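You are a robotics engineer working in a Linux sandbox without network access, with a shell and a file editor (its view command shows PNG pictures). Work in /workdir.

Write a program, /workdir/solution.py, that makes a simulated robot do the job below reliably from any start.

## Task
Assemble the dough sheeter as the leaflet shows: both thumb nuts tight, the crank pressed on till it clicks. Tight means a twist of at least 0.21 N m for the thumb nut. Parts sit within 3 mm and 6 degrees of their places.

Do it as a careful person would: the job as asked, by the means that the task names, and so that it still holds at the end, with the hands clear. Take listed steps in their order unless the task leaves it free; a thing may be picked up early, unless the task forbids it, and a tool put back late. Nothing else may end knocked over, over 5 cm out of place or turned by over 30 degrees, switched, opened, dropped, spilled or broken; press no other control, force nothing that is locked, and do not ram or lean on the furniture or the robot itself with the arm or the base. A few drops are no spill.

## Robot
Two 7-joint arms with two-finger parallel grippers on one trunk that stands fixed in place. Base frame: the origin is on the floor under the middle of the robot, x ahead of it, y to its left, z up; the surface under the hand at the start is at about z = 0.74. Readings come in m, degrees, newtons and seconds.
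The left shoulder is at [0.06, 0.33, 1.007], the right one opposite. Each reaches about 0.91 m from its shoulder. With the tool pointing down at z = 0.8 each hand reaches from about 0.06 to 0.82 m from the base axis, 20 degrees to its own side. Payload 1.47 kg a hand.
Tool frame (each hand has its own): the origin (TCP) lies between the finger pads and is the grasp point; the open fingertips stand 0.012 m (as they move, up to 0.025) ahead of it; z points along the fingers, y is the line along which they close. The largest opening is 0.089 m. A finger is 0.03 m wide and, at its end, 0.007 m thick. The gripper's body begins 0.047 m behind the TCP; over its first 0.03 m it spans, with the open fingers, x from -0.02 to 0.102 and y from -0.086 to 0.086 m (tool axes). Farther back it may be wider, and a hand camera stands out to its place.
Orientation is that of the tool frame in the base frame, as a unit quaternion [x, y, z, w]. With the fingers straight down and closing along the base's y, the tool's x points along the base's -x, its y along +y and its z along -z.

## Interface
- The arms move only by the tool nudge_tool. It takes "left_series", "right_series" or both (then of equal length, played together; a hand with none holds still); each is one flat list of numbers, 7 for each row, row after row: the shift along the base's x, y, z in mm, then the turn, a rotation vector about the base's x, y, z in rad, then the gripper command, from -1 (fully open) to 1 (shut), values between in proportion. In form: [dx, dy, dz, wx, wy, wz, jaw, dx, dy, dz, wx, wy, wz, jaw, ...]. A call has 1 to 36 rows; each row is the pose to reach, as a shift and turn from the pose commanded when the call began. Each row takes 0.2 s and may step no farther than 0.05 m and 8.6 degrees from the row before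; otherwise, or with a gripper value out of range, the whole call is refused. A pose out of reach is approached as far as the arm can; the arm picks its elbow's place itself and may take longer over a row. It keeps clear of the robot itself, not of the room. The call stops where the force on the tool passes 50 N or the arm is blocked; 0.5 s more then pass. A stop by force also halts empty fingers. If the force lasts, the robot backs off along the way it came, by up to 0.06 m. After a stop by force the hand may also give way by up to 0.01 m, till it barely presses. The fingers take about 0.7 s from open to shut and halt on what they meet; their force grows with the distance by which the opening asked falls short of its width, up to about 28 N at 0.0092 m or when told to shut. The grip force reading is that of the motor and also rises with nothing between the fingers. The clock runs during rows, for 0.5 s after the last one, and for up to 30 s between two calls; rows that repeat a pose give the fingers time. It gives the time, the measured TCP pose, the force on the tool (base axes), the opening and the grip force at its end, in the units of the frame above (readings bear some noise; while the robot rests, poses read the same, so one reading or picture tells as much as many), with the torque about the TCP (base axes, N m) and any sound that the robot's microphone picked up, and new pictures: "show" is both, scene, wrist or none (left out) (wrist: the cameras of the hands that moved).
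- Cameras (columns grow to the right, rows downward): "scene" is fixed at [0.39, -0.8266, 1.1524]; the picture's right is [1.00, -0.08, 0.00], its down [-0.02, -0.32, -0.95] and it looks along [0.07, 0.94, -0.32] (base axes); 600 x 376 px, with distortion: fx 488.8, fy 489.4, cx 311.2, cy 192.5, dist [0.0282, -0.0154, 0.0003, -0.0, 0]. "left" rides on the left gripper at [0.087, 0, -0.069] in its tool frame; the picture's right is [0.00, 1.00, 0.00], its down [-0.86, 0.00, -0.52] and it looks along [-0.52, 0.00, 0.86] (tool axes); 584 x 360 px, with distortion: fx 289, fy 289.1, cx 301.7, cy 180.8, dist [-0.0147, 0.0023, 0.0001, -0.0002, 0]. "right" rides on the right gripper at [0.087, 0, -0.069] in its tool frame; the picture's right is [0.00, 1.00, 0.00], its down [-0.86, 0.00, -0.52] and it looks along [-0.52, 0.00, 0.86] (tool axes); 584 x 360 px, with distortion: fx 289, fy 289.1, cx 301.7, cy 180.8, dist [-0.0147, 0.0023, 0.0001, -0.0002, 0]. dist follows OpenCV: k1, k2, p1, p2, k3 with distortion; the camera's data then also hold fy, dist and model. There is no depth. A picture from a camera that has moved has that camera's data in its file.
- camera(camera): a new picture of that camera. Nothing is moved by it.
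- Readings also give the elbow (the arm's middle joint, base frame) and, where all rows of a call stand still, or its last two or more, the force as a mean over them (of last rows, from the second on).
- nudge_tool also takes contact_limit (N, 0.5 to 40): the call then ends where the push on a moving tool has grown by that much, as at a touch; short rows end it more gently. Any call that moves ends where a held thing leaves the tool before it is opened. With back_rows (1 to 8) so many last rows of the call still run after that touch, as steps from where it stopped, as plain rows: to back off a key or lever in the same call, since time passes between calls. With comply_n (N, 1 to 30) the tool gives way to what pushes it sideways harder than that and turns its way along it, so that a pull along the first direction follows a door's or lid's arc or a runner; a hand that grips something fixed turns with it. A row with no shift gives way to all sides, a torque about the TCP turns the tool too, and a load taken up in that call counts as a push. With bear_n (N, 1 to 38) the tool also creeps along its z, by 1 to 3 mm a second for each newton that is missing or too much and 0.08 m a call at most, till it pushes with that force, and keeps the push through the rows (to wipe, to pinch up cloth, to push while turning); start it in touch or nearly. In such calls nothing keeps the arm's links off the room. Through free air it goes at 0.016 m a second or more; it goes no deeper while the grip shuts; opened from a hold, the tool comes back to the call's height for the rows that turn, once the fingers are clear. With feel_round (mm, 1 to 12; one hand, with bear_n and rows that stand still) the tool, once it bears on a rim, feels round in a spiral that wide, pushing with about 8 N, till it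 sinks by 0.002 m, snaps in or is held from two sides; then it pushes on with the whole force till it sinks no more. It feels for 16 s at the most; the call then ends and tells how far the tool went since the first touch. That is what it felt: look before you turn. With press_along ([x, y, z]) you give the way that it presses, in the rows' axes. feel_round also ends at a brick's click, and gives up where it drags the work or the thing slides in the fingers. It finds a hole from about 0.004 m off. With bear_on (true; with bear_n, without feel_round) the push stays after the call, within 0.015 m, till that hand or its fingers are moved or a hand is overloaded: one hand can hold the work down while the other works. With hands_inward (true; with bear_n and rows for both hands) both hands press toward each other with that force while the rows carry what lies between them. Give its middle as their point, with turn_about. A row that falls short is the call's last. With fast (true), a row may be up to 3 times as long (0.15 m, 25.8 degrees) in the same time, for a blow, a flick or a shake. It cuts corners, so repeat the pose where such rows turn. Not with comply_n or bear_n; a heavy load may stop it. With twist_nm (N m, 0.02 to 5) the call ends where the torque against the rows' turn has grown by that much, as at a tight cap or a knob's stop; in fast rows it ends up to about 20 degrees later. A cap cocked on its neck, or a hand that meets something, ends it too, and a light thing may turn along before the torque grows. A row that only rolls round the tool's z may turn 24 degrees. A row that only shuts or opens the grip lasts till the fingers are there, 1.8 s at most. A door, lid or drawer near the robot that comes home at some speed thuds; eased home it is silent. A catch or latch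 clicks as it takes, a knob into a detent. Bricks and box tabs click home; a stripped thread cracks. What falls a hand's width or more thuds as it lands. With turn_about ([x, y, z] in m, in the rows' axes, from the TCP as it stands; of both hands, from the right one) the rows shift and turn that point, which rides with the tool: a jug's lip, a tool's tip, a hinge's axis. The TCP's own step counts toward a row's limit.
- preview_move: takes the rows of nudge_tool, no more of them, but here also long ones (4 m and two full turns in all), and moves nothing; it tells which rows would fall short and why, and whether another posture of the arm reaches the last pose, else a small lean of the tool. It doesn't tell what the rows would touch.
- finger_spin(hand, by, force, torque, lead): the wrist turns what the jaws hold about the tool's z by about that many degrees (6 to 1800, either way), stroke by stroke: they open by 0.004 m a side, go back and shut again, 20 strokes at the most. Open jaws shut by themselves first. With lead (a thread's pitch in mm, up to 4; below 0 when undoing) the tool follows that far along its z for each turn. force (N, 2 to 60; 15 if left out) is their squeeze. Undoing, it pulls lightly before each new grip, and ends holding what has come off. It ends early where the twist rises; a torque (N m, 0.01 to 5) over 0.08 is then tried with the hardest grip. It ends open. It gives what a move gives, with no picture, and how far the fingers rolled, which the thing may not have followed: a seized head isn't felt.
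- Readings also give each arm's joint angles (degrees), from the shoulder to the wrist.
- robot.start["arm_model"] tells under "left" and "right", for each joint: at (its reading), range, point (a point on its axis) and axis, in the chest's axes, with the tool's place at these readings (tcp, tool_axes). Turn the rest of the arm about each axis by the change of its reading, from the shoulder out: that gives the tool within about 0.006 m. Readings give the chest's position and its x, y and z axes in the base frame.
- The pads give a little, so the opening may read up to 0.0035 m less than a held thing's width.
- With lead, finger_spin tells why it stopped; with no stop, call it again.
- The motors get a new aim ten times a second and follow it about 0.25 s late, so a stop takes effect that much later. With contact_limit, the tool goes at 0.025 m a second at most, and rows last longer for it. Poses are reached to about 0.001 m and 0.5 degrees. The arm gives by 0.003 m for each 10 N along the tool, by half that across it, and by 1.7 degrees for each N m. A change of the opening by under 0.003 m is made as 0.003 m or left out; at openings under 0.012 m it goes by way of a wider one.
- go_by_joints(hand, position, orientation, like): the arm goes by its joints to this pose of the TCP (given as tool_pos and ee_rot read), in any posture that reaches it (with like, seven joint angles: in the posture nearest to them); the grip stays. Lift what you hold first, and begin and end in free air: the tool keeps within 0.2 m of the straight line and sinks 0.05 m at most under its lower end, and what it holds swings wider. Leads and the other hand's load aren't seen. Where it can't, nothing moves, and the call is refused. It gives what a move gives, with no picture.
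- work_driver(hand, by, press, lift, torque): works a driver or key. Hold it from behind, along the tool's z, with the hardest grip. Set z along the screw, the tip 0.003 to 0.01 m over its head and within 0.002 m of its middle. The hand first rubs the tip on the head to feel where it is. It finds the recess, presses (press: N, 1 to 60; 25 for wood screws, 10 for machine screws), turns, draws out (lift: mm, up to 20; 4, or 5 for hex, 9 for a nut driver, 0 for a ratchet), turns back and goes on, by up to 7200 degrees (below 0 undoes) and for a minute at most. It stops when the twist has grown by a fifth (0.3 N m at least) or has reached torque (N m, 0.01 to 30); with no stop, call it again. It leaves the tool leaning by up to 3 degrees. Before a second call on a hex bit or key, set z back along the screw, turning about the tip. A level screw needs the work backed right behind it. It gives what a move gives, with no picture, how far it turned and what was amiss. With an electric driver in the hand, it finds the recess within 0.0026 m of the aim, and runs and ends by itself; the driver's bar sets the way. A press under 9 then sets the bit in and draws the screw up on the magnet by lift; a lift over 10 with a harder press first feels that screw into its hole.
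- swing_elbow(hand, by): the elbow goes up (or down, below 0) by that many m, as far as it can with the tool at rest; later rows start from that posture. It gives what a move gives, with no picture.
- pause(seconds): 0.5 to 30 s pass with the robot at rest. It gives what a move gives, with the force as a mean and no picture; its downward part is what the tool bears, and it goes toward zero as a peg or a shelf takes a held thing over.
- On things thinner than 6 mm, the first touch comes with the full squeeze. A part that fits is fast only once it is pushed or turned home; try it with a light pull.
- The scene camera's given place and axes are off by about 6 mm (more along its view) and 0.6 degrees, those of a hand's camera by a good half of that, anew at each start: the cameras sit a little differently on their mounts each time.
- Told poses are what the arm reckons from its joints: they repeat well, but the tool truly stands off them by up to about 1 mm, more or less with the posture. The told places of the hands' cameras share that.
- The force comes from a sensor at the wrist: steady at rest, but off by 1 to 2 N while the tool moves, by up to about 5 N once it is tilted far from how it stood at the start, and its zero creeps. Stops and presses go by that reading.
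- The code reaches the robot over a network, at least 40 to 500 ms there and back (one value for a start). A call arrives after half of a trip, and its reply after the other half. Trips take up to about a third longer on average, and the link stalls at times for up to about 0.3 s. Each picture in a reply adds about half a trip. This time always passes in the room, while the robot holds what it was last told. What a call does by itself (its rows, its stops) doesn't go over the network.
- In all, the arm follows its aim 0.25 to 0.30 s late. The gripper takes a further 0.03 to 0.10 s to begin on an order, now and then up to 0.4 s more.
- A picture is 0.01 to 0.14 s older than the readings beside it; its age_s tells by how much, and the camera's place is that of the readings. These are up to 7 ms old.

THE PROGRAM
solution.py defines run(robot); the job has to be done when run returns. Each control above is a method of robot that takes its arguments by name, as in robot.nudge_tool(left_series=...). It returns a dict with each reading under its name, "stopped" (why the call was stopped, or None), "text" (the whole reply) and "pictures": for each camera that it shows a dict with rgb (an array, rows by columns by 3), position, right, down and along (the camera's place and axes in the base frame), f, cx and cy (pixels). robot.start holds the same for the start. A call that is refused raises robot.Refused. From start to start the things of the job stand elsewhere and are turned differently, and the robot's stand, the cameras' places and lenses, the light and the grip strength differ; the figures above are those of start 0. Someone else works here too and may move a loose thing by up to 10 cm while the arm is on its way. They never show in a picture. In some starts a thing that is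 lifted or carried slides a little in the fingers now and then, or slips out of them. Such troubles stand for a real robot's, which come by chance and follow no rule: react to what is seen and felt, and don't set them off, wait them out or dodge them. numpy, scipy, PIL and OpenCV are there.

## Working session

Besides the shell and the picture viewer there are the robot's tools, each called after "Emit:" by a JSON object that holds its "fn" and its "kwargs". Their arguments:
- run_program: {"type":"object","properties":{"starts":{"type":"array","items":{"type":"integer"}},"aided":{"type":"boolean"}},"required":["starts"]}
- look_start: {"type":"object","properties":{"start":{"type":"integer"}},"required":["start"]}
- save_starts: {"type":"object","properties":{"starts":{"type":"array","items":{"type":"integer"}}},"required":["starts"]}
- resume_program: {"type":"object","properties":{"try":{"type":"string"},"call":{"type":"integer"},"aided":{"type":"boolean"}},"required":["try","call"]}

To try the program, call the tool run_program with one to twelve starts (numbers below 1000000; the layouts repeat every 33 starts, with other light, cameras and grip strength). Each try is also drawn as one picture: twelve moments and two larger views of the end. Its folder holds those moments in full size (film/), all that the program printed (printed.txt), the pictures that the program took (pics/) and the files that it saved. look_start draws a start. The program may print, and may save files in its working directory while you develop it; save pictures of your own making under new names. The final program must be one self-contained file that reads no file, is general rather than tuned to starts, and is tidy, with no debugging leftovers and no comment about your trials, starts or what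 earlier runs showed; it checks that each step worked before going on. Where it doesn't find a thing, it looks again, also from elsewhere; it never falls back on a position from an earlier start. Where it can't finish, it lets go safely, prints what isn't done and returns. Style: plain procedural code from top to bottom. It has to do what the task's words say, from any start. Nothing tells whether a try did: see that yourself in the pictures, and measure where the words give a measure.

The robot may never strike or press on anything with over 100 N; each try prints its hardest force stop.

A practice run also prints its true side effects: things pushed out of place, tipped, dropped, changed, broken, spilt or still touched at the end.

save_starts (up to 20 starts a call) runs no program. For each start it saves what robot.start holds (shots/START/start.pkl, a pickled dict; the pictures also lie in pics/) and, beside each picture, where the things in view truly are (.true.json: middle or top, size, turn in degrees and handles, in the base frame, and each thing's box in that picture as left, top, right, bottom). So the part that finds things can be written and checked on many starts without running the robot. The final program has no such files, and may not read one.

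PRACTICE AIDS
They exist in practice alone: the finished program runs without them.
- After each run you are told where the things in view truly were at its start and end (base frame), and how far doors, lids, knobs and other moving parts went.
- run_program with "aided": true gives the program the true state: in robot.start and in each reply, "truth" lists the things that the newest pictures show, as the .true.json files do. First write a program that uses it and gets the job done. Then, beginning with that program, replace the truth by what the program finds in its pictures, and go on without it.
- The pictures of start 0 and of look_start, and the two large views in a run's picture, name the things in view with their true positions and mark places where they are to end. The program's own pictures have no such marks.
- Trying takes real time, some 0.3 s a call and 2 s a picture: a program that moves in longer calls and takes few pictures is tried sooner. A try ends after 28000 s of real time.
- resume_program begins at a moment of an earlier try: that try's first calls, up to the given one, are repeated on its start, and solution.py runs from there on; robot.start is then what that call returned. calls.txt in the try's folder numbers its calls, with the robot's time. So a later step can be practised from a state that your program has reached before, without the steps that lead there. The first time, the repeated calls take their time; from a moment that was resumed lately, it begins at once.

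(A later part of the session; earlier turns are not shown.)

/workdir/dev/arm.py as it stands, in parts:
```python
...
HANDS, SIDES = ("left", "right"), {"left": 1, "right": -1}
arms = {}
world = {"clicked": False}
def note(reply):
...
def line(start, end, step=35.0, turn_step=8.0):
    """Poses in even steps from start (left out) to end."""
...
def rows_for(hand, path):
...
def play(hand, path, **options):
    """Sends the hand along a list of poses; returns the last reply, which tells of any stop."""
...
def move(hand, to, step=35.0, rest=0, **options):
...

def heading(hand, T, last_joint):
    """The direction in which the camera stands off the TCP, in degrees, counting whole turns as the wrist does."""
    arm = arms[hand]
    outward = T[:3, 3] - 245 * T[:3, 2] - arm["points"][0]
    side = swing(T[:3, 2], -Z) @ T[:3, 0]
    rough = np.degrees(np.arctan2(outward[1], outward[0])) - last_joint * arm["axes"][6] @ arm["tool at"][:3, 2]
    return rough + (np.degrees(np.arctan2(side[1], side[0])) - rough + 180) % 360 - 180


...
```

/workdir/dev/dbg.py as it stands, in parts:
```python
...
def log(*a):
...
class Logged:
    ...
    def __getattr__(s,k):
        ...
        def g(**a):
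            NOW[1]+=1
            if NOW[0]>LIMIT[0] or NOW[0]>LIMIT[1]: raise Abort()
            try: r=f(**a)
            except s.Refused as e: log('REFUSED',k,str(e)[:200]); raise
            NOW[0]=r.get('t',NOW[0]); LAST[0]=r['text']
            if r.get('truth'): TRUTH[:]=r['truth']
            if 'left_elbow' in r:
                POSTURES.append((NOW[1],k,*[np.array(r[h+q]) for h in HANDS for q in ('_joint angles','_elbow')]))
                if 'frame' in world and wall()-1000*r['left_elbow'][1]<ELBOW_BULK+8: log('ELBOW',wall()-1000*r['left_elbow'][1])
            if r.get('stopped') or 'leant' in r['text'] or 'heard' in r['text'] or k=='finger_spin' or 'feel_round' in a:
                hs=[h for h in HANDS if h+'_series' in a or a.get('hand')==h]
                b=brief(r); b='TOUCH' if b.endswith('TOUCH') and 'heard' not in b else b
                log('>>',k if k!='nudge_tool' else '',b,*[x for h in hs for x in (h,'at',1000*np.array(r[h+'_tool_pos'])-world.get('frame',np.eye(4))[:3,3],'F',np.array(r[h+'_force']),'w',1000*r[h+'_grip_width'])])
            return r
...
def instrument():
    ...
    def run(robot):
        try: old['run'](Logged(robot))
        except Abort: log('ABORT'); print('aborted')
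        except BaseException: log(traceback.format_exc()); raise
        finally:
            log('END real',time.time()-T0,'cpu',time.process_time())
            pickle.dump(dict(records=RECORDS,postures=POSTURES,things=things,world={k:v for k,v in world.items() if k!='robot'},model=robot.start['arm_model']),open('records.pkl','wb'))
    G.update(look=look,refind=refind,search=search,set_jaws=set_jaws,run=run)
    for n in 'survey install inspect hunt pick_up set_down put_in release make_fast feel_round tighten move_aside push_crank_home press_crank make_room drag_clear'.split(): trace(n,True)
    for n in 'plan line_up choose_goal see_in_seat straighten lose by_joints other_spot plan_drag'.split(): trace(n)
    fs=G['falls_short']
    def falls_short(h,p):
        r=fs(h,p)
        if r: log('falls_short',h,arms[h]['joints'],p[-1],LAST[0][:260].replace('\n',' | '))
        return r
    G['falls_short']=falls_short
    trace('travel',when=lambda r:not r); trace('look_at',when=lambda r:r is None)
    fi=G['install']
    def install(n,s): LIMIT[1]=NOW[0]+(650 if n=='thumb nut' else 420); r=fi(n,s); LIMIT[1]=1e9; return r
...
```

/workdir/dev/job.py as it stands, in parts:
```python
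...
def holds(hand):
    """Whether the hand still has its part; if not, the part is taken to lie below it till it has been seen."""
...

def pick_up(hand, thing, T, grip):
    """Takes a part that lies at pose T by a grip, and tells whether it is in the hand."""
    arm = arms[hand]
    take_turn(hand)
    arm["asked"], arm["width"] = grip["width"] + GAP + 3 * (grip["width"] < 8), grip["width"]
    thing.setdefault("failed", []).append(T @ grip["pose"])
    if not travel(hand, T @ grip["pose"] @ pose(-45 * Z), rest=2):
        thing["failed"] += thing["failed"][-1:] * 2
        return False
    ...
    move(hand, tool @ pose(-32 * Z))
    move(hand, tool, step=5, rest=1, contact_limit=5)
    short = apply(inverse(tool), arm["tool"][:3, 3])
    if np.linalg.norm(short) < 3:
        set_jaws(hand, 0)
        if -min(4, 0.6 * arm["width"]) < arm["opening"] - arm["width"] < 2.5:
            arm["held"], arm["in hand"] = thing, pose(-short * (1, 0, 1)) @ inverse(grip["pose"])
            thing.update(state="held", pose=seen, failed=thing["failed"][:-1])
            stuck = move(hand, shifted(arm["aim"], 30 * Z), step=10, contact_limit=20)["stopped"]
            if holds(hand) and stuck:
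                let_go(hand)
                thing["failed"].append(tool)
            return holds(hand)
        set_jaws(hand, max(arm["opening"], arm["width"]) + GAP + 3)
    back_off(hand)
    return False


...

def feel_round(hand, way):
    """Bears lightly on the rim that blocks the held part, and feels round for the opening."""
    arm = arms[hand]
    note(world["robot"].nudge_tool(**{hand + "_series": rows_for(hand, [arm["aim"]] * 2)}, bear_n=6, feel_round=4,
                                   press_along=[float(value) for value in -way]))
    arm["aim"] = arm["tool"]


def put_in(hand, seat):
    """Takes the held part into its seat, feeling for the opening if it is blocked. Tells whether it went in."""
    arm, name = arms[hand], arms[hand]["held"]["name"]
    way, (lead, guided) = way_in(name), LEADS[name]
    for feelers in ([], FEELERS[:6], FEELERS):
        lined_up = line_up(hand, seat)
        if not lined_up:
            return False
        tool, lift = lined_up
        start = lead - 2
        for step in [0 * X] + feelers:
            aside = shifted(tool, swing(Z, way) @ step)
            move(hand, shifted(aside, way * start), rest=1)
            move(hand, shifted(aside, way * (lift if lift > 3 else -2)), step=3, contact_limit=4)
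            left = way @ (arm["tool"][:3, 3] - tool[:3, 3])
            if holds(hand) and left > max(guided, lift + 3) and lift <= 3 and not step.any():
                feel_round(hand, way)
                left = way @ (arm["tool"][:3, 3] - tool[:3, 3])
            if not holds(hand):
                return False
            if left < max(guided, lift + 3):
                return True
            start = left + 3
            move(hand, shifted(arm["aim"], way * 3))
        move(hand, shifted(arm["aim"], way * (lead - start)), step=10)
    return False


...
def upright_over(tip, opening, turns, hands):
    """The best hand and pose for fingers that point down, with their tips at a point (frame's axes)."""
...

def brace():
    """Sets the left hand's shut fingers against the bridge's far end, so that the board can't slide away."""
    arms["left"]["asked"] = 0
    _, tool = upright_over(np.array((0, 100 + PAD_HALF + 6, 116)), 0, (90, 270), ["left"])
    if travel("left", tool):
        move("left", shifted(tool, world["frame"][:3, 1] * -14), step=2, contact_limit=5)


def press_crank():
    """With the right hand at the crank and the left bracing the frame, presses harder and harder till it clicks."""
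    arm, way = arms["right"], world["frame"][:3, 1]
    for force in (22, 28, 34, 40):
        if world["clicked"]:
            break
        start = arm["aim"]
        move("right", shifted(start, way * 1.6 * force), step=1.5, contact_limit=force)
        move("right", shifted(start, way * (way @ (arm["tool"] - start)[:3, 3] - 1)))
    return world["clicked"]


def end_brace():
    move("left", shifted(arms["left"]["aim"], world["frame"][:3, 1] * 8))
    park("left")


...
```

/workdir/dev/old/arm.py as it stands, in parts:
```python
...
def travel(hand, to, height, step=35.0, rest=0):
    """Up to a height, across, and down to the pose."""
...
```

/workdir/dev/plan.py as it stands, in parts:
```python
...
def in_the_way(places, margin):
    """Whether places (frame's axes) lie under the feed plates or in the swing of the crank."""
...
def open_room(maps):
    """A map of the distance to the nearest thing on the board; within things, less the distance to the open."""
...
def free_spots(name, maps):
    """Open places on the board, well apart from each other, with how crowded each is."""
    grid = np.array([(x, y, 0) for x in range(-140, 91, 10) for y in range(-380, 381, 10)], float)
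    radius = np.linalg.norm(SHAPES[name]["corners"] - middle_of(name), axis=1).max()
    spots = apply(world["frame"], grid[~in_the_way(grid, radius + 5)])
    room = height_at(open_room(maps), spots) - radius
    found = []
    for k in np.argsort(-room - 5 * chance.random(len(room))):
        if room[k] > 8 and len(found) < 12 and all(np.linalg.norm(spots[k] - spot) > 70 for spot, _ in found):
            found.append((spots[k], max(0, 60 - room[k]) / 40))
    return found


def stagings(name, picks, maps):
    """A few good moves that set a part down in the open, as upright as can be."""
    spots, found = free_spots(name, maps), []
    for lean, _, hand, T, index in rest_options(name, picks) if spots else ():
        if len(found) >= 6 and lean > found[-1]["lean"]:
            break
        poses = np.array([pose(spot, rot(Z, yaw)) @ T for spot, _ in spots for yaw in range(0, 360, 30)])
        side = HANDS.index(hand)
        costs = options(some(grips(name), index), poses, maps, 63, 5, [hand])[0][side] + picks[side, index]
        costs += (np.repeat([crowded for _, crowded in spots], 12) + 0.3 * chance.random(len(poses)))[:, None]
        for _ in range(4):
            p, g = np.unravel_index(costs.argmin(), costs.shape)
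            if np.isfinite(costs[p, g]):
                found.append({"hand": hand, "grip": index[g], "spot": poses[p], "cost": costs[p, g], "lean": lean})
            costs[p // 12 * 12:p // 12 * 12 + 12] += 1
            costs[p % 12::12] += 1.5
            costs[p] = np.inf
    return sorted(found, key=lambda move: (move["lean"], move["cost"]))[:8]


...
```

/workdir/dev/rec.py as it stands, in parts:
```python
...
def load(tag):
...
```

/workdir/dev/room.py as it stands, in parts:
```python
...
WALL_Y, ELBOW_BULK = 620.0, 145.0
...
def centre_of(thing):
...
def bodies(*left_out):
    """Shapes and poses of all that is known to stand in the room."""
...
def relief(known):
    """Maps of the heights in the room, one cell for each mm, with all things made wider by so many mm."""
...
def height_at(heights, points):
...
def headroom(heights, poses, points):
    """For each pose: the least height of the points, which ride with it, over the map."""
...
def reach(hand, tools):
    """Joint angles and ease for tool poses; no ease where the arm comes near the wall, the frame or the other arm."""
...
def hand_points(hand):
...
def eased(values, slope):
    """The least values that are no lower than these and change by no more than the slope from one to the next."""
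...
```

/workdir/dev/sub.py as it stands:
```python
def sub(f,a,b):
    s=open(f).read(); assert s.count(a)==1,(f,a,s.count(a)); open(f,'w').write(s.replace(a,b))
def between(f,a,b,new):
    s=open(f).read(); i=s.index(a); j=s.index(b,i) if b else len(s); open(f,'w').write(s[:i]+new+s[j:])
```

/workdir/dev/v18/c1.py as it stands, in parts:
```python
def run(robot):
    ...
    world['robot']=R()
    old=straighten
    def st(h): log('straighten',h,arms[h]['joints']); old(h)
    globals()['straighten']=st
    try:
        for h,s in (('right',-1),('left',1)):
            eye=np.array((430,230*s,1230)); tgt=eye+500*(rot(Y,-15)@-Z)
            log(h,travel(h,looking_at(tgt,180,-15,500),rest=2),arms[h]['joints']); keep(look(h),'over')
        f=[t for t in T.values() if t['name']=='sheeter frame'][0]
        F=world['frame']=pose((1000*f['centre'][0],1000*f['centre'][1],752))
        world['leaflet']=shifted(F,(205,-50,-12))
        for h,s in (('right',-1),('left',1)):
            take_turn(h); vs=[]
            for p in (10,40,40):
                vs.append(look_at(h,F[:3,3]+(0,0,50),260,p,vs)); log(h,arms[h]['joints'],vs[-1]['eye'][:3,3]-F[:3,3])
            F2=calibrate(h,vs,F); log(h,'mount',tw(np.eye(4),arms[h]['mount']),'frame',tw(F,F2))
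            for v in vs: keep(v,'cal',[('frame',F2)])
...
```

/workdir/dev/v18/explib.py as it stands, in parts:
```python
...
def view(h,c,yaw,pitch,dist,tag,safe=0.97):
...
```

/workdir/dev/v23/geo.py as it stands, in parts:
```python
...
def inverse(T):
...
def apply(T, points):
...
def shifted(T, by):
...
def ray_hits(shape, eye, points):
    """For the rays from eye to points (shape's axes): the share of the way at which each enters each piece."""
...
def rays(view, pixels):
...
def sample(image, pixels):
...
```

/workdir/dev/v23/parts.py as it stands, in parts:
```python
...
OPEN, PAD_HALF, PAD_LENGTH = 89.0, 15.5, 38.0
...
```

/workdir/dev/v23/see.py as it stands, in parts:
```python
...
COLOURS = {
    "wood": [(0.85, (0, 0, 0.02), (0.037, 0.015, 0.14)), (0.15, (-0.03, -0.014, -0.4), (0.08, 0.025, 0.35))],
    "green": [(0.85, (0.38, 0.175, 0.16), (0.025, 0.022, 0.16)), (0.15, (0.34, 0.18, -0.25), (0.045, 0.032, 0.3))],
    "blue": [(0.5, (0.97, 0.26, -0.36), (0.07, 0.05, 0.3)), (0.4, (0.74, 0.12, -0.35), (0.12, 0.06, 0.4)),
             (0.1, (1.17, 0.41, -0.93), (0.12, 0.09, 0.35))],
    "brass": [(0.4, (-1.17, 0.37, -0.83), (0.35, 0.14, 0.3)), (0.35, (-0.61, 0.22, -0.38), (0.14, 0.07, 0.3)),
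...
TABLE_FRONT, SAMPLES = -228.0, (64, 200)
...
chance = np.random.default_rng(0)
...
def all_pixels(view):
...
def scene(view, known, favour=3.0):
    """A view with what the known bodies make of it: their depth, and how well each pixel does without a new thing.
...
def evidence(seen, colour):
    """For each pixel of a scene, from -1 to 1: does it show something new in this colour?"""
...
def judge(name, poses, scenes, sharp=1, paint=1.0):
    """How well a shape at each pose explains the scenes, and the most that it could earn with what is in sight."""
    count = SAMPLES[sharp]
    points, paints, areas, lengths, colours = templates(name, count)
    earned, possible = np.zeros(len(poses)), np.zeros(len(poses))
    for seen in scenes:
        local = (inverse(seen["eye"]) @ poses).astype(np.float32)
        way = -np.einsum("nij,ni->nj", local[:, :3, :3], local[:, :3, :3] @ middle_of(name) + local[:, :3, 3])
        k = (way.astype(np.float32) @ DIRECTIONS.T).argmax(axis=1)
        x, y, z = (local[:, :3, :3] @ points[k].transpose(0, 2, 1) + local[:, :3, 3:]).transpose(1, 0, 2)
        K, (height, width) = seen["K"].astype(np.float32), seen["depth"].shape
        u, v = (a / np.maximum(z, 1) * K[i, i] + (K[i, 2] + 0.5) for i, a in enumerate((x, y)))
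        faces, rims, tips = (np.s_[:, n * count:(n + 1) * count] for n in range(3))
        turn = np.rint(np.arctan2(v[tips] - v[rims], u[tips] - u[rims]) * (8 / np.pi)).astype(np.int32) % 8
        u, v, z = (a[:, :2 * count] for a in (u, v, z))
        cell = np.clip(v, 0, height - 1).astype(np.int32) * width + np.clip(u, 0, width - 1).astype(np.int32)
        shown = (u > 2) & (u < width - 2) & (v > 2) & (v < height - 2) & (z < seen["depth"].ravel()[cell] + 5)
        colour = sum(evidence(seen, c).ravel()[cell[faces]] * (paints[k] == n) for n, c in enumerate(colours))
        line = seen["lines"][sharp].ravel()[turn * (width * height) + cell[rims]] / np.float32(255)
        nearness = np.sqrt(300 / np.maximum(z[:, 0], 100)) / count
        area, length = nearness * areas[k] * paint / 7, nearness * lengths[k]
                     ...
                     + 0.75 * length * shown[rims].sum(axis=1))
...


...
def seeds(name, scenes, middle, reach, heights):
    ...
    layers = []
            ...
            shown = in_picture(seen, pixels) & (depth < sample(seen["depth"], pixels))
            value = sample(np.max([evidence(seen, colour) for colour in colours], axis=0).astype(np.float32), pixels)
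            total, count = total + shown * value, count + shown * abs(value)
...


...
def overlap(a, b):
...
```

View /workdir/runs/024_start74/film.png

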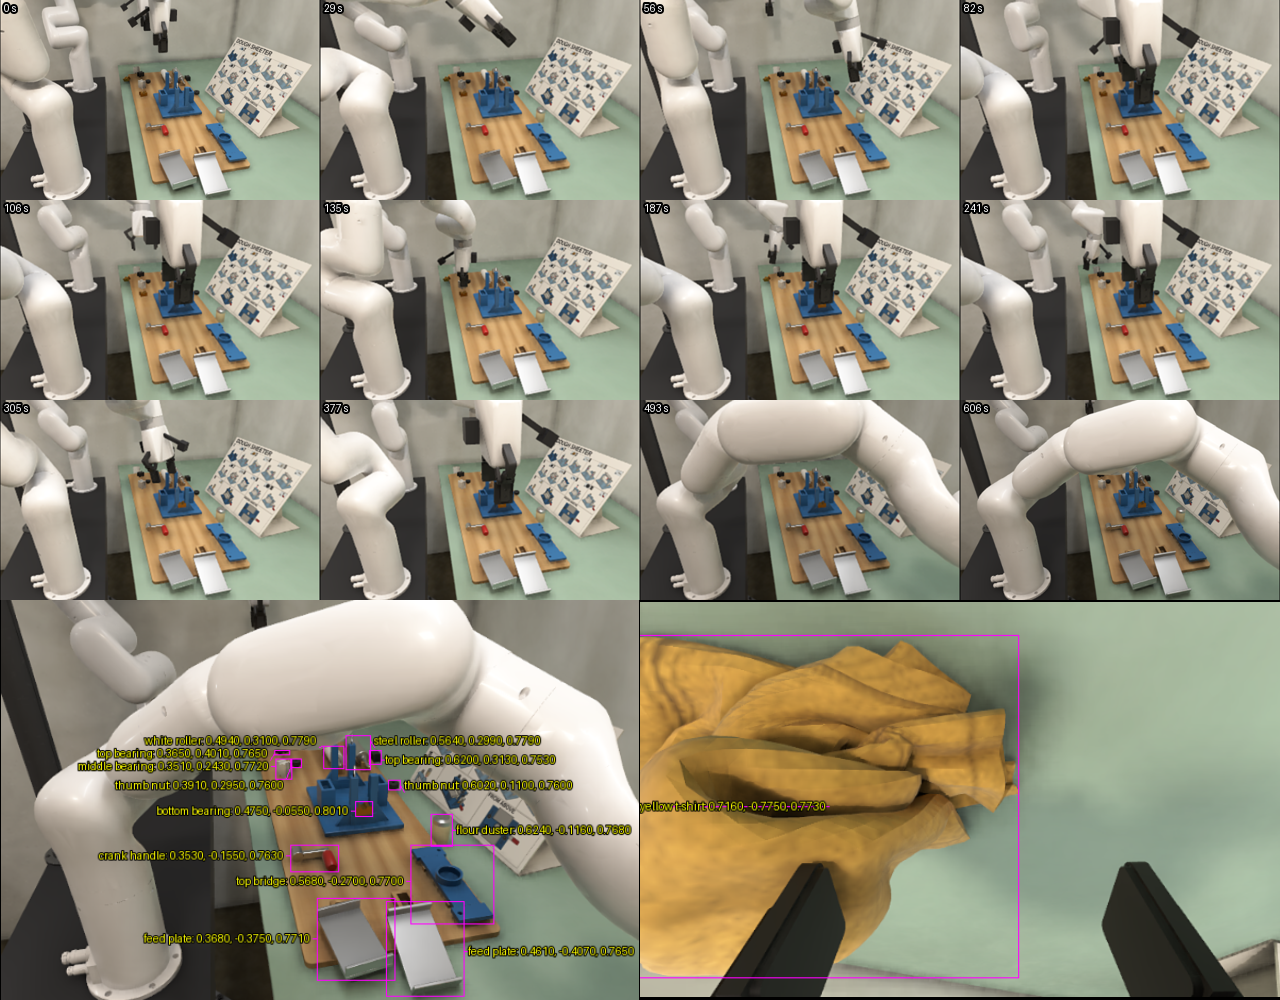

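```bash
cd /workdir/dev; free -m; cat /sys/fs/cgroup/memory.max /sys/fs/cgroup/memory.peak 2>/dev/null; grep -E "oom" /sys/fs/cgroup/memory.events 2>/dev/null; dmesg 2>/dev/null | tail -3; cat ../runs/024_start91/printed.txt; ls ../runs/024_start91; sed -n '/^def read_colours/,/^def templates/p;/^def find(/,/^def doubt/p' see.py; sed -n '/^def make_view/,/^def project/p' geo.py
```

```text
               total        used        free      shared  buff/cache   available
Mem:            3987         370        3641          13         197        3616
Swap:              0           0           0
log.txt
pics
printed.txt
solution.py
def read_colours(view):
    """Adds to a view how well each pixel fits each colour."""
    features = np.log(view["image"] + 4) @ COLOUR_AXES
    wood, some = world.get(("wood", view["hand"]), np.array([-0.41, 0.02, 4.9])), features[::3, ::3].reshape(-1, 3)
    for radius in (0.14, 0.1, 0.07):
        near = (np.hypot(some[:, 0] - wood[0], 2.5 * (some[:, 1] - wood[1])) < radius) & (some[:, 2] > 4.2)
        wood = np.median(some[near], axis=0) if near.sum() > 800 else wood
    world["wood", view["hand"]] = wood
    features = cv2.split(features - wood.astype(np.float32))
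    view["likeness"] = {
        colour: sum(np.float32(share / np.prod(widths)) * (1 + sum(
            ((f - np.float32(m)) / np.float32(w)) ** 2 for f, m, w in zip(features, middle, widths)) / 12) ** -7.5
            for share, middle, widths in blobs) for colour, blobs in COLOURS.items()}


def read_edges(view):
    """Adds to a view maps of its edges by their direction, widely and narrowly blurred."""
    gx, gy = (cv2.Sobel(view["image"], cv2.CV_32F, k, 1 - k, scale=0.125) for k in (1, 0))
    xx, yy, xy = (gx * gx).sum(axis=2), (gy * gy).sum(axis=2), (gx * gy).sum(axis=2)
    slope, angle = np.sqrt((xx + yy + np.hypot(xx - yy, 2 * xy)) / 2), np.arctan2(2 * xy, xx - yy) / 2
    across, pixels = np.dstack([np.cos(angle), np.sin(angle)]), all_pixels(view)
    peak = (slope >= sample(slope, pixels + across)) & (slope >= sample(slope, pixels - across))
    strength = peak * slope ** 2 / (slope ** 2 + (2 + 0.03 * view["image"].mean(axis=2)) ** 2)
    layers = [strength * np.sin(angle - np.float32(k * np.pi / 8)) ** 6 for k in range(8)]
    view["lines"] = [np.array([np.clip(cv2.GaussianBlur(layer, (0, 0), blur) * (620 * blur), 0, 255)
                               for layer in layers]).astype(np.uint8) for blur in (2.8, 1.1)]


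def all_pixels(view):
    return np.dstack(np.meshgrid(*(np.arange(n, dtype=np.float32) for n in view["image"].shape[1::-1])))


def paint_of(name, piece):
    return PAINT[name][min(piece, len(PAINT[name]) - 1)]


def scene(view, known, favour=3.0):
    """A view with what the known bodies make of it: their depth, and how well each pixel does without a new thing.

    favour tells how much they are preferred where a new thing would have the same colour.
    """
    if "lines" not in view:
        read_colours(view)
        read_edges(view)
    pixels, likeness = all_pixels(view), view["likeness"]
    depth, expected = np.full(pixels.shape[:2], 3000, np.float32), np.zeros(pixels.shape[:2], np.float32)
    for shape, T in known:
        back = inverse(T)
        eye = apply(back, view["eye"][:3, 3])
        for k, (piece, planes) in enumerate(zip(shape["pieces"], np.split(shape["planes"], shape["starts"][1:]))):
            corners, z = project(view, apply(T, piece))
            low, high = (np.clip(v, 0, pixels.shape[1::-1]).astype(int)
                         for v in (corners.min(axis=0), corners.max(axis=0) + 2))
            cells = np.s_[low[1]:high[1], low[0]:high[0]]
            if z.max() > 20 and (high > low).all():
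                ways = rays(view, pixels[cells]).reshape(-1, 3) @ T[:3, :3]
                hit = ray_hits({"planes": planes, "starts": [0]}, eye, eye + ways).reshape(depth[cells].shape)
                nearer = hit < depth[cells]
                depth[cells][nearer] = hit[nearer]
                expected[cells][nearer] = likeness[paint_of(shape["name"], k)][cells][nearer]
    blind = view["covered"].copy()
    if "frame" in world:
        blind |= apply(inverse(world["frame"]), on_level(view, pixels, TABLE))[..., 0] < TABLE_FRONT
    otherwise = (0.5 * (likeness["wood"] + likeness["green"]) + 0.03 * sum(likeness.values()) + 0.2
                 + favour * cv2.dilate(expected, np.ones((2, 2))))
    return view | {"depth": np.where(view["covered"], 0, depth), "blind": blind, "otherwise": otherwise,
                   "known": known}


def evidence(seen, colour):
    """For each pixel of a scene, from -1 to 1: does it show something new in this colour?"""
    if colour not in seen:
        odds = np.log((seen["likeness"][colour] + 0.01) / seen["otherwise"])
        seen[colour] = np.where(seen["blind"], 0, np.tanh(odds / 2.5))
    return seen[colour]


@functools.cache
def templates(name, count):
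def find(views, names, middle, reach, heights=(12, 25, 45)):
    """Looks for parts in a rectangle round a point, the big ones first, and adds those it finds to the things."""
    names, found = list(names), []
    for big, enough, spare in ((True, 0.45, 2), (True, 0.33, 4), (False, 0.45, 2), (False, 0.28, 5)):
        wanted = sorted({name for name in names if (SHAPES[name]["radius"] > 50) == big})
        scenes = [scene(view, bodies()) for view in views] if wanted else []
        finds = [search(name, seed, showing(scenes, seed)) for name in wanted
                 for seed in seeds(name, scenes, middle, reach, heights)[:names.count(name) + spare]]
        for thing in sorted(finds, key=lambda f: -f["merit"] * f["share"]):
            if thing["name"] in names and thing["share"] > enough and all(overlap(thing, f) < 0.1 for f in found):
                names.remove(thing["name"])
                found.append(thing | {"state": "loose"})
                things.append(found[-1])
    return found


def doubt(name, T, poses):
def make_view(picture):
    """A picture freed of its distortion, with its camera's told pose."""
    K = np.array([[picture["f"], 0, picture["cx"]], [0, picture.get("fy", picture["f"]), picture["cy"]], [0, 0, 1]])
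    height, width = picture["rgb"].shape[:2]
    maps = cv2.initUndistortRectifyMap(K, np.array(picture.get("dist", np.zeros(5)), float), None, K,
                                       (width, height), cv2.CV_32FC1)
    image = cv2.remap(picture["rgb"].astype(np.float32), *maps, cv2.INTER_CUBIC, borderMode=cv2.BORDER_REPLICATE)
    axes = Rotation.from_matrix(np.c_[picture["right"], picture["down"], picture["along"]]).as_matrix()
    return {"image": cv2.GaussianBlur(np.clip(image, 0, 255), (0, 0), 0.6), "K": K,
            "eye": pose(1000 * np.array(picture["position"]), axes)}


def project(view, points):
```

```bash
cd /workdir/dev; export OMP_NUM_THREADS=1 OPENBLAS_NUM_THREADS=1; python3 - <<'E'
from sub import *
sub('see.py','''            for share, middle, widths in blobs) for colour, blobs in COLOURS.items()}''','''            for share, middle, widths in blobs).astype(np.float16) for colour, blobs in COLOURS.items()}''')
sub('see.py','''    pixels, likeness = all_pixels(view), view["likeness"]
''','''    pixels, likeness = all_pixels(view), {colour: np.float32(fits) for colour, fits in view["likeness"].items()}
''')
sub('see.py','''        odds = np.log((seen["likeness"][colour] + 0.01) / seen["otherwise"])
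        seen[colour] = np.where(seen["blind"], 0, np.tanh(odds / 2.5))''','''        odds = np.log((np.float32(seen["likeness"][colour]) + 0.01) / seen["otherwise"])
        seen[colour] = np.where(seen["blind"], 0, 127 * np.tanh(odds / 2.5)).round().astype(np.int8)''')
sub('see.py','from -1 to 1: does it show','from -127 to 127: does it show')
sub('see.py','''        colour = sum(evidence(seen, c).ravel()[cell[faces]] * (paints[k] == n) for n, c in enumerate(colours))
''','''        colour = sum(evidence(seen, c).ravel()[cell[faces]] * (paints[k] == n)
                     for n, c in enumerate(colours)) / np.float32(127)
''')
sub('see.py','''            value = sample(np.max([evidence(seen, colour) for colour in colours], axis=0).astype(np.float32), pixels)''',
'''            value = sample(np.max([evidence(seen, colour) for colour in colours], axis=0) / np.float32(127), pixels)''')
sub('see.py','''                ways = rays(view, pixels[cells]).reshape(-1, 3) @ T[:3, :3]
                hit = ray_hits({"planes": planes, "starts": [0]}, eye, eye + ways).reshape(depth[cells].shape)
''','''                ways = rays(view, pixels[cells]).reshape(-1, 3) @ T[:3, :3]
                hit = np.concatenate([ray_hits({"planes": planes, "starts": [0]}, eye, eye + ways[first:first + 8000])
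                                      for first in range(0, len(ways), 8000)]).reshape(depth[cells].shape)
''')
sub('see.py','''        scenes = [scene(view, bodies()) for view in views] if wanted else []
''','''        scenes = []
        scenes.extend(scene(view, bodies()) for view in views if wanted)
''')
E
grep -n "evidence(" *.py | grep -v "^old" | cut -c1-110; sed -i 's/^for name,place in STEPS\[::2\]:/for name,place in STEPS[:1]:/' m1.py; python3 m1.py
```

```text
r1.py:9:    e=evidence(s,'steel'); F.append(f[m&(e<0)]); print(call,m.sum(),e[m].mean(),(e[m]<0).mean())
see.py:103:def evidence(seen, colour):
see.py:155:        colour = sum(evidence(seen, c).ravel()[cell[faces]] * (paints[k] == n)
see.py:270:            value = sample(np.max([evidence(seen, colour) for colour in colours], axis=0) / np.floa
t1.py:9:        ims.append(cv2.resize(np.dstack([np.clip(evidence(s,c)*200+55,0,255) for c in cs[::-1]]).astyp
start 10 10 0.0
libs 76 77 0.3
import 99 97 1.0
15
views 151 151 1.3
find 361 340 23.0
15 [np.float64(0.75), np.float64(0.74), np.float64(0.68), np.float64(0.74), np.float64(0.55), np.float64(0.45), np.float64(0.63), np.float64(0.54), np.float64(0.6), np.float64(0.63), np.float64(0.49), np.float64(0.62), np.float64(0.48), np.float64(0.46), np.float64(0.44)]
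{'wood': (dtype('float16'), 11008.0), 'green': (dtype('float16'), 9024.0), 'blue': (dtype('float16'), 475.5), 'brass': (dtype('float16'), 115.625), 'dark': (dtype('float16'), 1846.0), 'white': (dtype('float16'), 5880.0), 'steel': (dtype('float16'), 3284.0), 'flour': (dtype('float16'), 2778.0), 'red': (dtype('float16'), 64.6875), 'print': (dtype('float16'), 1558.0)}
freed 361 340 23.0
bottom bearing 371 350 31.3
```

```bash
cd /workdir/dev; python3 - <<'E'
from sub import *
sub('see.py','''        scenes = []
        scenes.extend(scene(view, bodies()) for view in views if wanted)
''','''        scenes = [scene(view, bodies()) for view in views if wanted]
''')
import json,glob,numpy as np,collections
other=collections.defaultdict(list); parts=[]
for d in glob.glob('/workdir/shots/*'):
    ts=[]
    for f in glob.glob(d+'/pics/*.true.json'):
        j=json.load(open(f)); ts+= j if isinstance(j,list) else j.get('things',[])
    fr=[t for t in ts if t['name']=='sheeter frame']
    if not fr: continue
    F=np.array(fr[0]['centre'])
    for t in ts:
        c=t.get('centre') or t.get('top')
        if c is None: continue
        p=(1000*(np.array(c)-F))[:2].round()
        if any(w in t['name'] for w in ('bearing','roller','plate','bridge','nut','duster','crank')): parts.append(p)
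        else: other[t['name']].append(p)
parts=np.array(parts); print(parts.min(0),parts.max(0),np.mean(parts[:,0]<-170),np.mean(parts[:,0]<-140))
for k,v in other.items(): v=np.array(v); print(k,len(v),v.min(0),v.max(0))
E
```

```text
[-226. -442.] [189. 465.] 0.13626834381551362 0.23270440251572327
sheeter frame 96 [0. 0.] [0. 0.]
sheeter board 9 [-25.   0.] [-25.   0.]
```

```bash
cd /workdir/dev; python3 - <<'E'
from sub import *
sub('see.py','''            if thing["name"] in names and thing["share"] > enough and all(overlap(thing, f) < 0.1 for f in found):
''','''            if (thing["name"] in names and thing["share"] > enough and all(overlap(thing, f) < 0.1 for f in found)
                    and abs(thing["pose"][1, 3] - world["frame"][1, 3]) < WALL_Y):
''')
sub('job.py','''            stuck = move(hand, shifted(arm["aim"], 30 * Z), step=10, contact_limit=20)["stopped"]
            if holds(hand) and stuck:
''','''            if not lift_off(hand) and holds(hand):
''')
sub('job.py','''def pick_up(hand, thing, T, grip):''','''def lift_off(hand):
    """Lifts a part just gripped, and tells whether it came free. Near the table's edge it is brought inward first."""
    arm = arms[hand]
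    to_go = TABLE_FRONT + 130 - apply(inverse(world["frame"]), centre_of(arm["held"]))[0]
    if move(hand, shifted(arm["aim"], (30 if to_go < 15 else 14) * Z), step=10, contact_limit=20)["stopped"]:
        return False
    if to_go >= 15:
        path = np.array(line(arm["aim"], shifted(arm["aim"], to_go * world["frame"][:3, 0]), 5))
        lifts = np.maximum.accumulate(np.maximum(0, 6 - headroom(relief(bodies())[6], path, hand_points(hand))))
        count = np.logical_and.accumulate((lifts < 45) & (reach(hand, path)[1] > 5)).sum()
        if count:
            path[:count, 2, 3] += eased(lifts[:count], 10)
            rise = line(arm["aim"], shifted(arm["aim"], Z * (path[0] - arm["aim"])[2, 3]), 10)
            play(hand, rise + list(path[:count]), contact_limit=5)
    return True


def pick_up(hand, thing, T, grip):''')
between('plan.py','''    room = height_at(open_room(maps), spots) - radius
''','def stagings','''    room = height_at(open_room(maps), spots) - radius
    crowded = np.maximum(0, 60 - room) / 40 + np.maximum(0, TABLE_FRONT + 150 - grid[:, 0]) / 60
    found = []
    for k in np.argsort(crowded + 0.15 * chance.random(len(room))):
        if room[k] > 8 and len(found) < 12 and all(np.linalg.norm(spots[k] - spot) > 70 for spot, _ in found):
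            found.append((spots[k], crowded[k]))
    return found


''')
sub('plan.py','''    spots = apply(world["frame"], grid[~in_the_way(grid, radius + 5)])
''','''    grid = grid[~in_the_way(grid, radius + 5)]
    spots = apply(world["frame"], grid)
''')
sub('plan.py','''with how crowded each is."""''','''with how near each is to things or the edge."""''')
sub('dbg.py',"make_room drag_clear'","make_room drag_clear lift_off'")
sub('dbg.py',"'cpu',time.process_time())","'cpu',time.process_time(),'MB',__import__('resource').getrusage(0).ru_maxrss//1024)")
E
sed -n '/^def pick_up/,/^def grip_in_use/p' job.py; grep -E "press_crank|snap|TOUCH right at .* -1[12]" ../runs/024_start{121,98,84,77}/log.txt | cut -c1-230 | sed 's/.*runs.//' ; awk '$1>=650 && $1<=662' ../runs/024_start98/log.txt | cut -c1-200
```

```text
def pick_up(hand, thing, T, grip):
    """Takes a part that lies at pose T by a grip, and tells whether it is in the hand."""
    arm = arms[hand]
    take_turn(hand)
    arm["asked"], arm["width"] = grip["width"] + GAP + 3 * (grip["width"] < 8), grip["width"]
    thing.setdefault("failed", []).append(T @ grip["pose"])
    if not travel(hand, T @ grip["pose"] @ pose(-45 * Z), rest=2):
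        thing["failed"] += thing["failed"][-1:] * 2
        return False
    seen, share = refind(thing["name"], T, [scene(look(hand), bodies(thing), 0.7)], (5, 5, 1, 1, 1, 8),
                         (1.2, 1.2, 0.5, 0.5, 0.5, 2))
    if share < 0.22 or apart(T, seen)[0] > 4:
        return False
    tool = seen @ grip["pose"]
    move(hand, tool @ pose(-32 * Z))
    move(hand, tool, step=5, rest=1, contact_limit=5)
    short = apply(inverse(tool), arm["tool"][:3, 3])
    if np.linalg.norm(short) < 3:
        set_jaws(hand, 0)
        if -min(4, 0.6 * arm["width"]) < arm["opening"] - arm["width"] < 2.5:
            arm["held"], arm["in hand"] = thing, pose(-short * (1, 0, 1)) @ inverse(grip["pose"])
            thing.update(state="held", pose=seen, failed=thing["failed"][:-1])
            if not lift_off(hand) and holds(hand):
                let_go(hand)
                thing["failed"].append(tool)
            return holds(hand)
        set_jaws(hand, max(arm["opening"], arm["width"]) + GAP + 3)
    back_off(hand)
    return False


def grip_in_use(hand):
024_start121/log.txt: 707 1568   press_crank:
024_start121/log.txt: 708 1572    >>  TOUCH right at [29.8 -122.5 120.1] F [-0.4 -2.2 -1.3] w 11.30
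024_start121/log.txt: 710 1579    >>  heard: snap | stopped in row 25 (right hand): TOUCH right at [32.2 -113.6 119.9] F [-0.6 -2.4 -1.3] w 11.30
024_start121/log.txt: 711 1580   =press_crank True
024_start98/log.txt: 630 1599   >>  TOUCH right at [27.0 -123.6 125.5] F [-0.2 -0.7 -3.1] w 11.20
024_start98/log.txt: 635 1611   press_crank:
024_start98/log.txt: 636 1615    >>  heard: snap | stopped in row 14 (right hand): TOUCH right at [27.8 -121.9 124.9] F [-0.2 -2.2 -2.9] w 11.20
024_start98/log.txt: 637 1616   =press_crank True
024_start84/log.txt: 783 1740   >>  TOUCH right at [27.3 -124.2 126.5] F [-0.9 -1.0 -1.5] w 10.70
024_start84/log.txt: 790 1753   press_crank:
024_start84/log.txt: 791 1757    >>  heard: snap | stopped in row 13 (right hand): TOUCH right at [27.3 -122.4 125.8] F [-0.9 -1.9 -1.7] w 11.10
024_start84/log.txt: 792 1758   =press_crank True
024_start77/log.txt: 638 1548   >>  TOUCH right at [27.0 -124.0 125.4] F [-0.6 -1.8 -2.1] w 11.10
024_start77/log.txt: 644 1560   press_crank:
024_start77/log.txt: 645 1563    >>  heard: snap | stopped in row 14 (right hand): TOUCH right at [28.3 -122.3 124.4] F [-1.0 -3.0 -1.6] w 11.10
024_start77/log.txt: 646 1564   =press_crank True
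 654 1647   search flour duster<-138.3 -82.9 28.5|-0 -0 176>s0.45 True err[-0.1 0.1 0.9]t0
 654 1647   refind flour duster (651, 654) [-0.1 0.5 -0.1 0.1 -0.1 0.4] 0.51 err[-0.0 0.1 0.9]t0
 654 1647  =inspect True
 654 1647  plan flour duster<-138.3 -82.9 28.5|-0 -0 176>s0.45 <0.0 0.0 160.0|0 0 0> -> (right c-0.1 grip(w37 c0.2 tip[4.5 0.0 -12.1] z[0.0 0.0 -1.0]) tool<-140.9 -86.6 40.5|-159 -84 -0> spot=None)
 654 1647  pick_up: right flour duster<-138.3 -82.9 28.5|-0 -0 176>s0.45 <-138.3 -82.9 28.5|0 0 -124> grip(w37 c0.2 tip[4.5 0.0 -12.1] z[0.0 0.0 -1.0])
 658 1664   refind flour duster (658) [0.2 -0.0 -2.8 -0.7 -0.0 -0.0] -0.20 err[-18.9 -66.9 -1.9]t0
 658 1664  =pick_up False
 658 1664  inspect: flour duster<-138.3 -82.9 28.5|-0 -0 176>s0.45
```

```bash
cd /workdir/dev; python3 - <<'E'
from sub import *
between('job.py','def brace():','def press_crank():','''def brace():
    """Holds the left hand's shut fingers against the bridge's far end, so that the board can't slide away."""
    arm, way = arms["left"], -world["frame"][:3, 1]
    arm["asked"] = 0
    _, tool = upright_over(np.array((0, 100 + PAD_HALF + 6, 116)), 0, (90, 270), ["left"])
    if travel("left", tool) and move("left", shifted(tool, 14 * way), step=2, contact_limit=5)["stopped"]:
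        bear("left", way, 8, bear_n=10, bear_on=True)


''')
sub('job.py','world["frame"][:3, 1] * 8))','world["frame"][:3, 1] * 22), step=5)')
between('job.py','def feel_round(hand, way):','def put_in','')
sub('job.py','                feel_round(hand, way)\n','                bear(hand, -way, 2, bear_n=6, feel_round=4)\n')
sub('arm.py','''def heading(hand, T, last_joint):''','''def bear(hand, way, rows, **options):
    """Pushes in a direction with a set force, for so many rows."""
    arm = arms[hand]
    note(world["robot"].nudge_tool(**{hand + "_series": rows_for(hand, [arm["aim"]] * rows)}, **options,
                                   press_along=[float(value) for value in way]))
    arm["aim"] = arm["tool"]


def heading(hand, T, last_joint):''')
sub('dbg.py',"make_fast feel_round tighten","make_fast bear brace tighten")
sub('dbg.py',"or 'feel_round' in a:","or 'bear_n' in a:")
sub('dbg.py',"hs=[h for h in HANDS if h+'_series' in a or a.get('hand')==h]","hs=[h for h in HANDS if h+'_series' in a or a.get('hand')==h or a.get('contact_limit',0)>21]")
sub('dbg.py',"    fs=G['falls_short']","""    eb=G['end_brace']
    def end_brace(): log('end_brace',arms['left']['tool'],arms['left']['aim'],arms['left']['force']); eb(); log('parked',arms['left']['tool'],arms['left']['aim'])
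    G['end_brace']=end_brace
    fs=G['falls_short']""")
E
./mk.sh dbg; awk 'length>120{print FILENAME": "FNR": "$0}' {geo,parts,arm,fit,room,see,plan,find,job}.py
```

```text
2267 /workdir/solution.py
```

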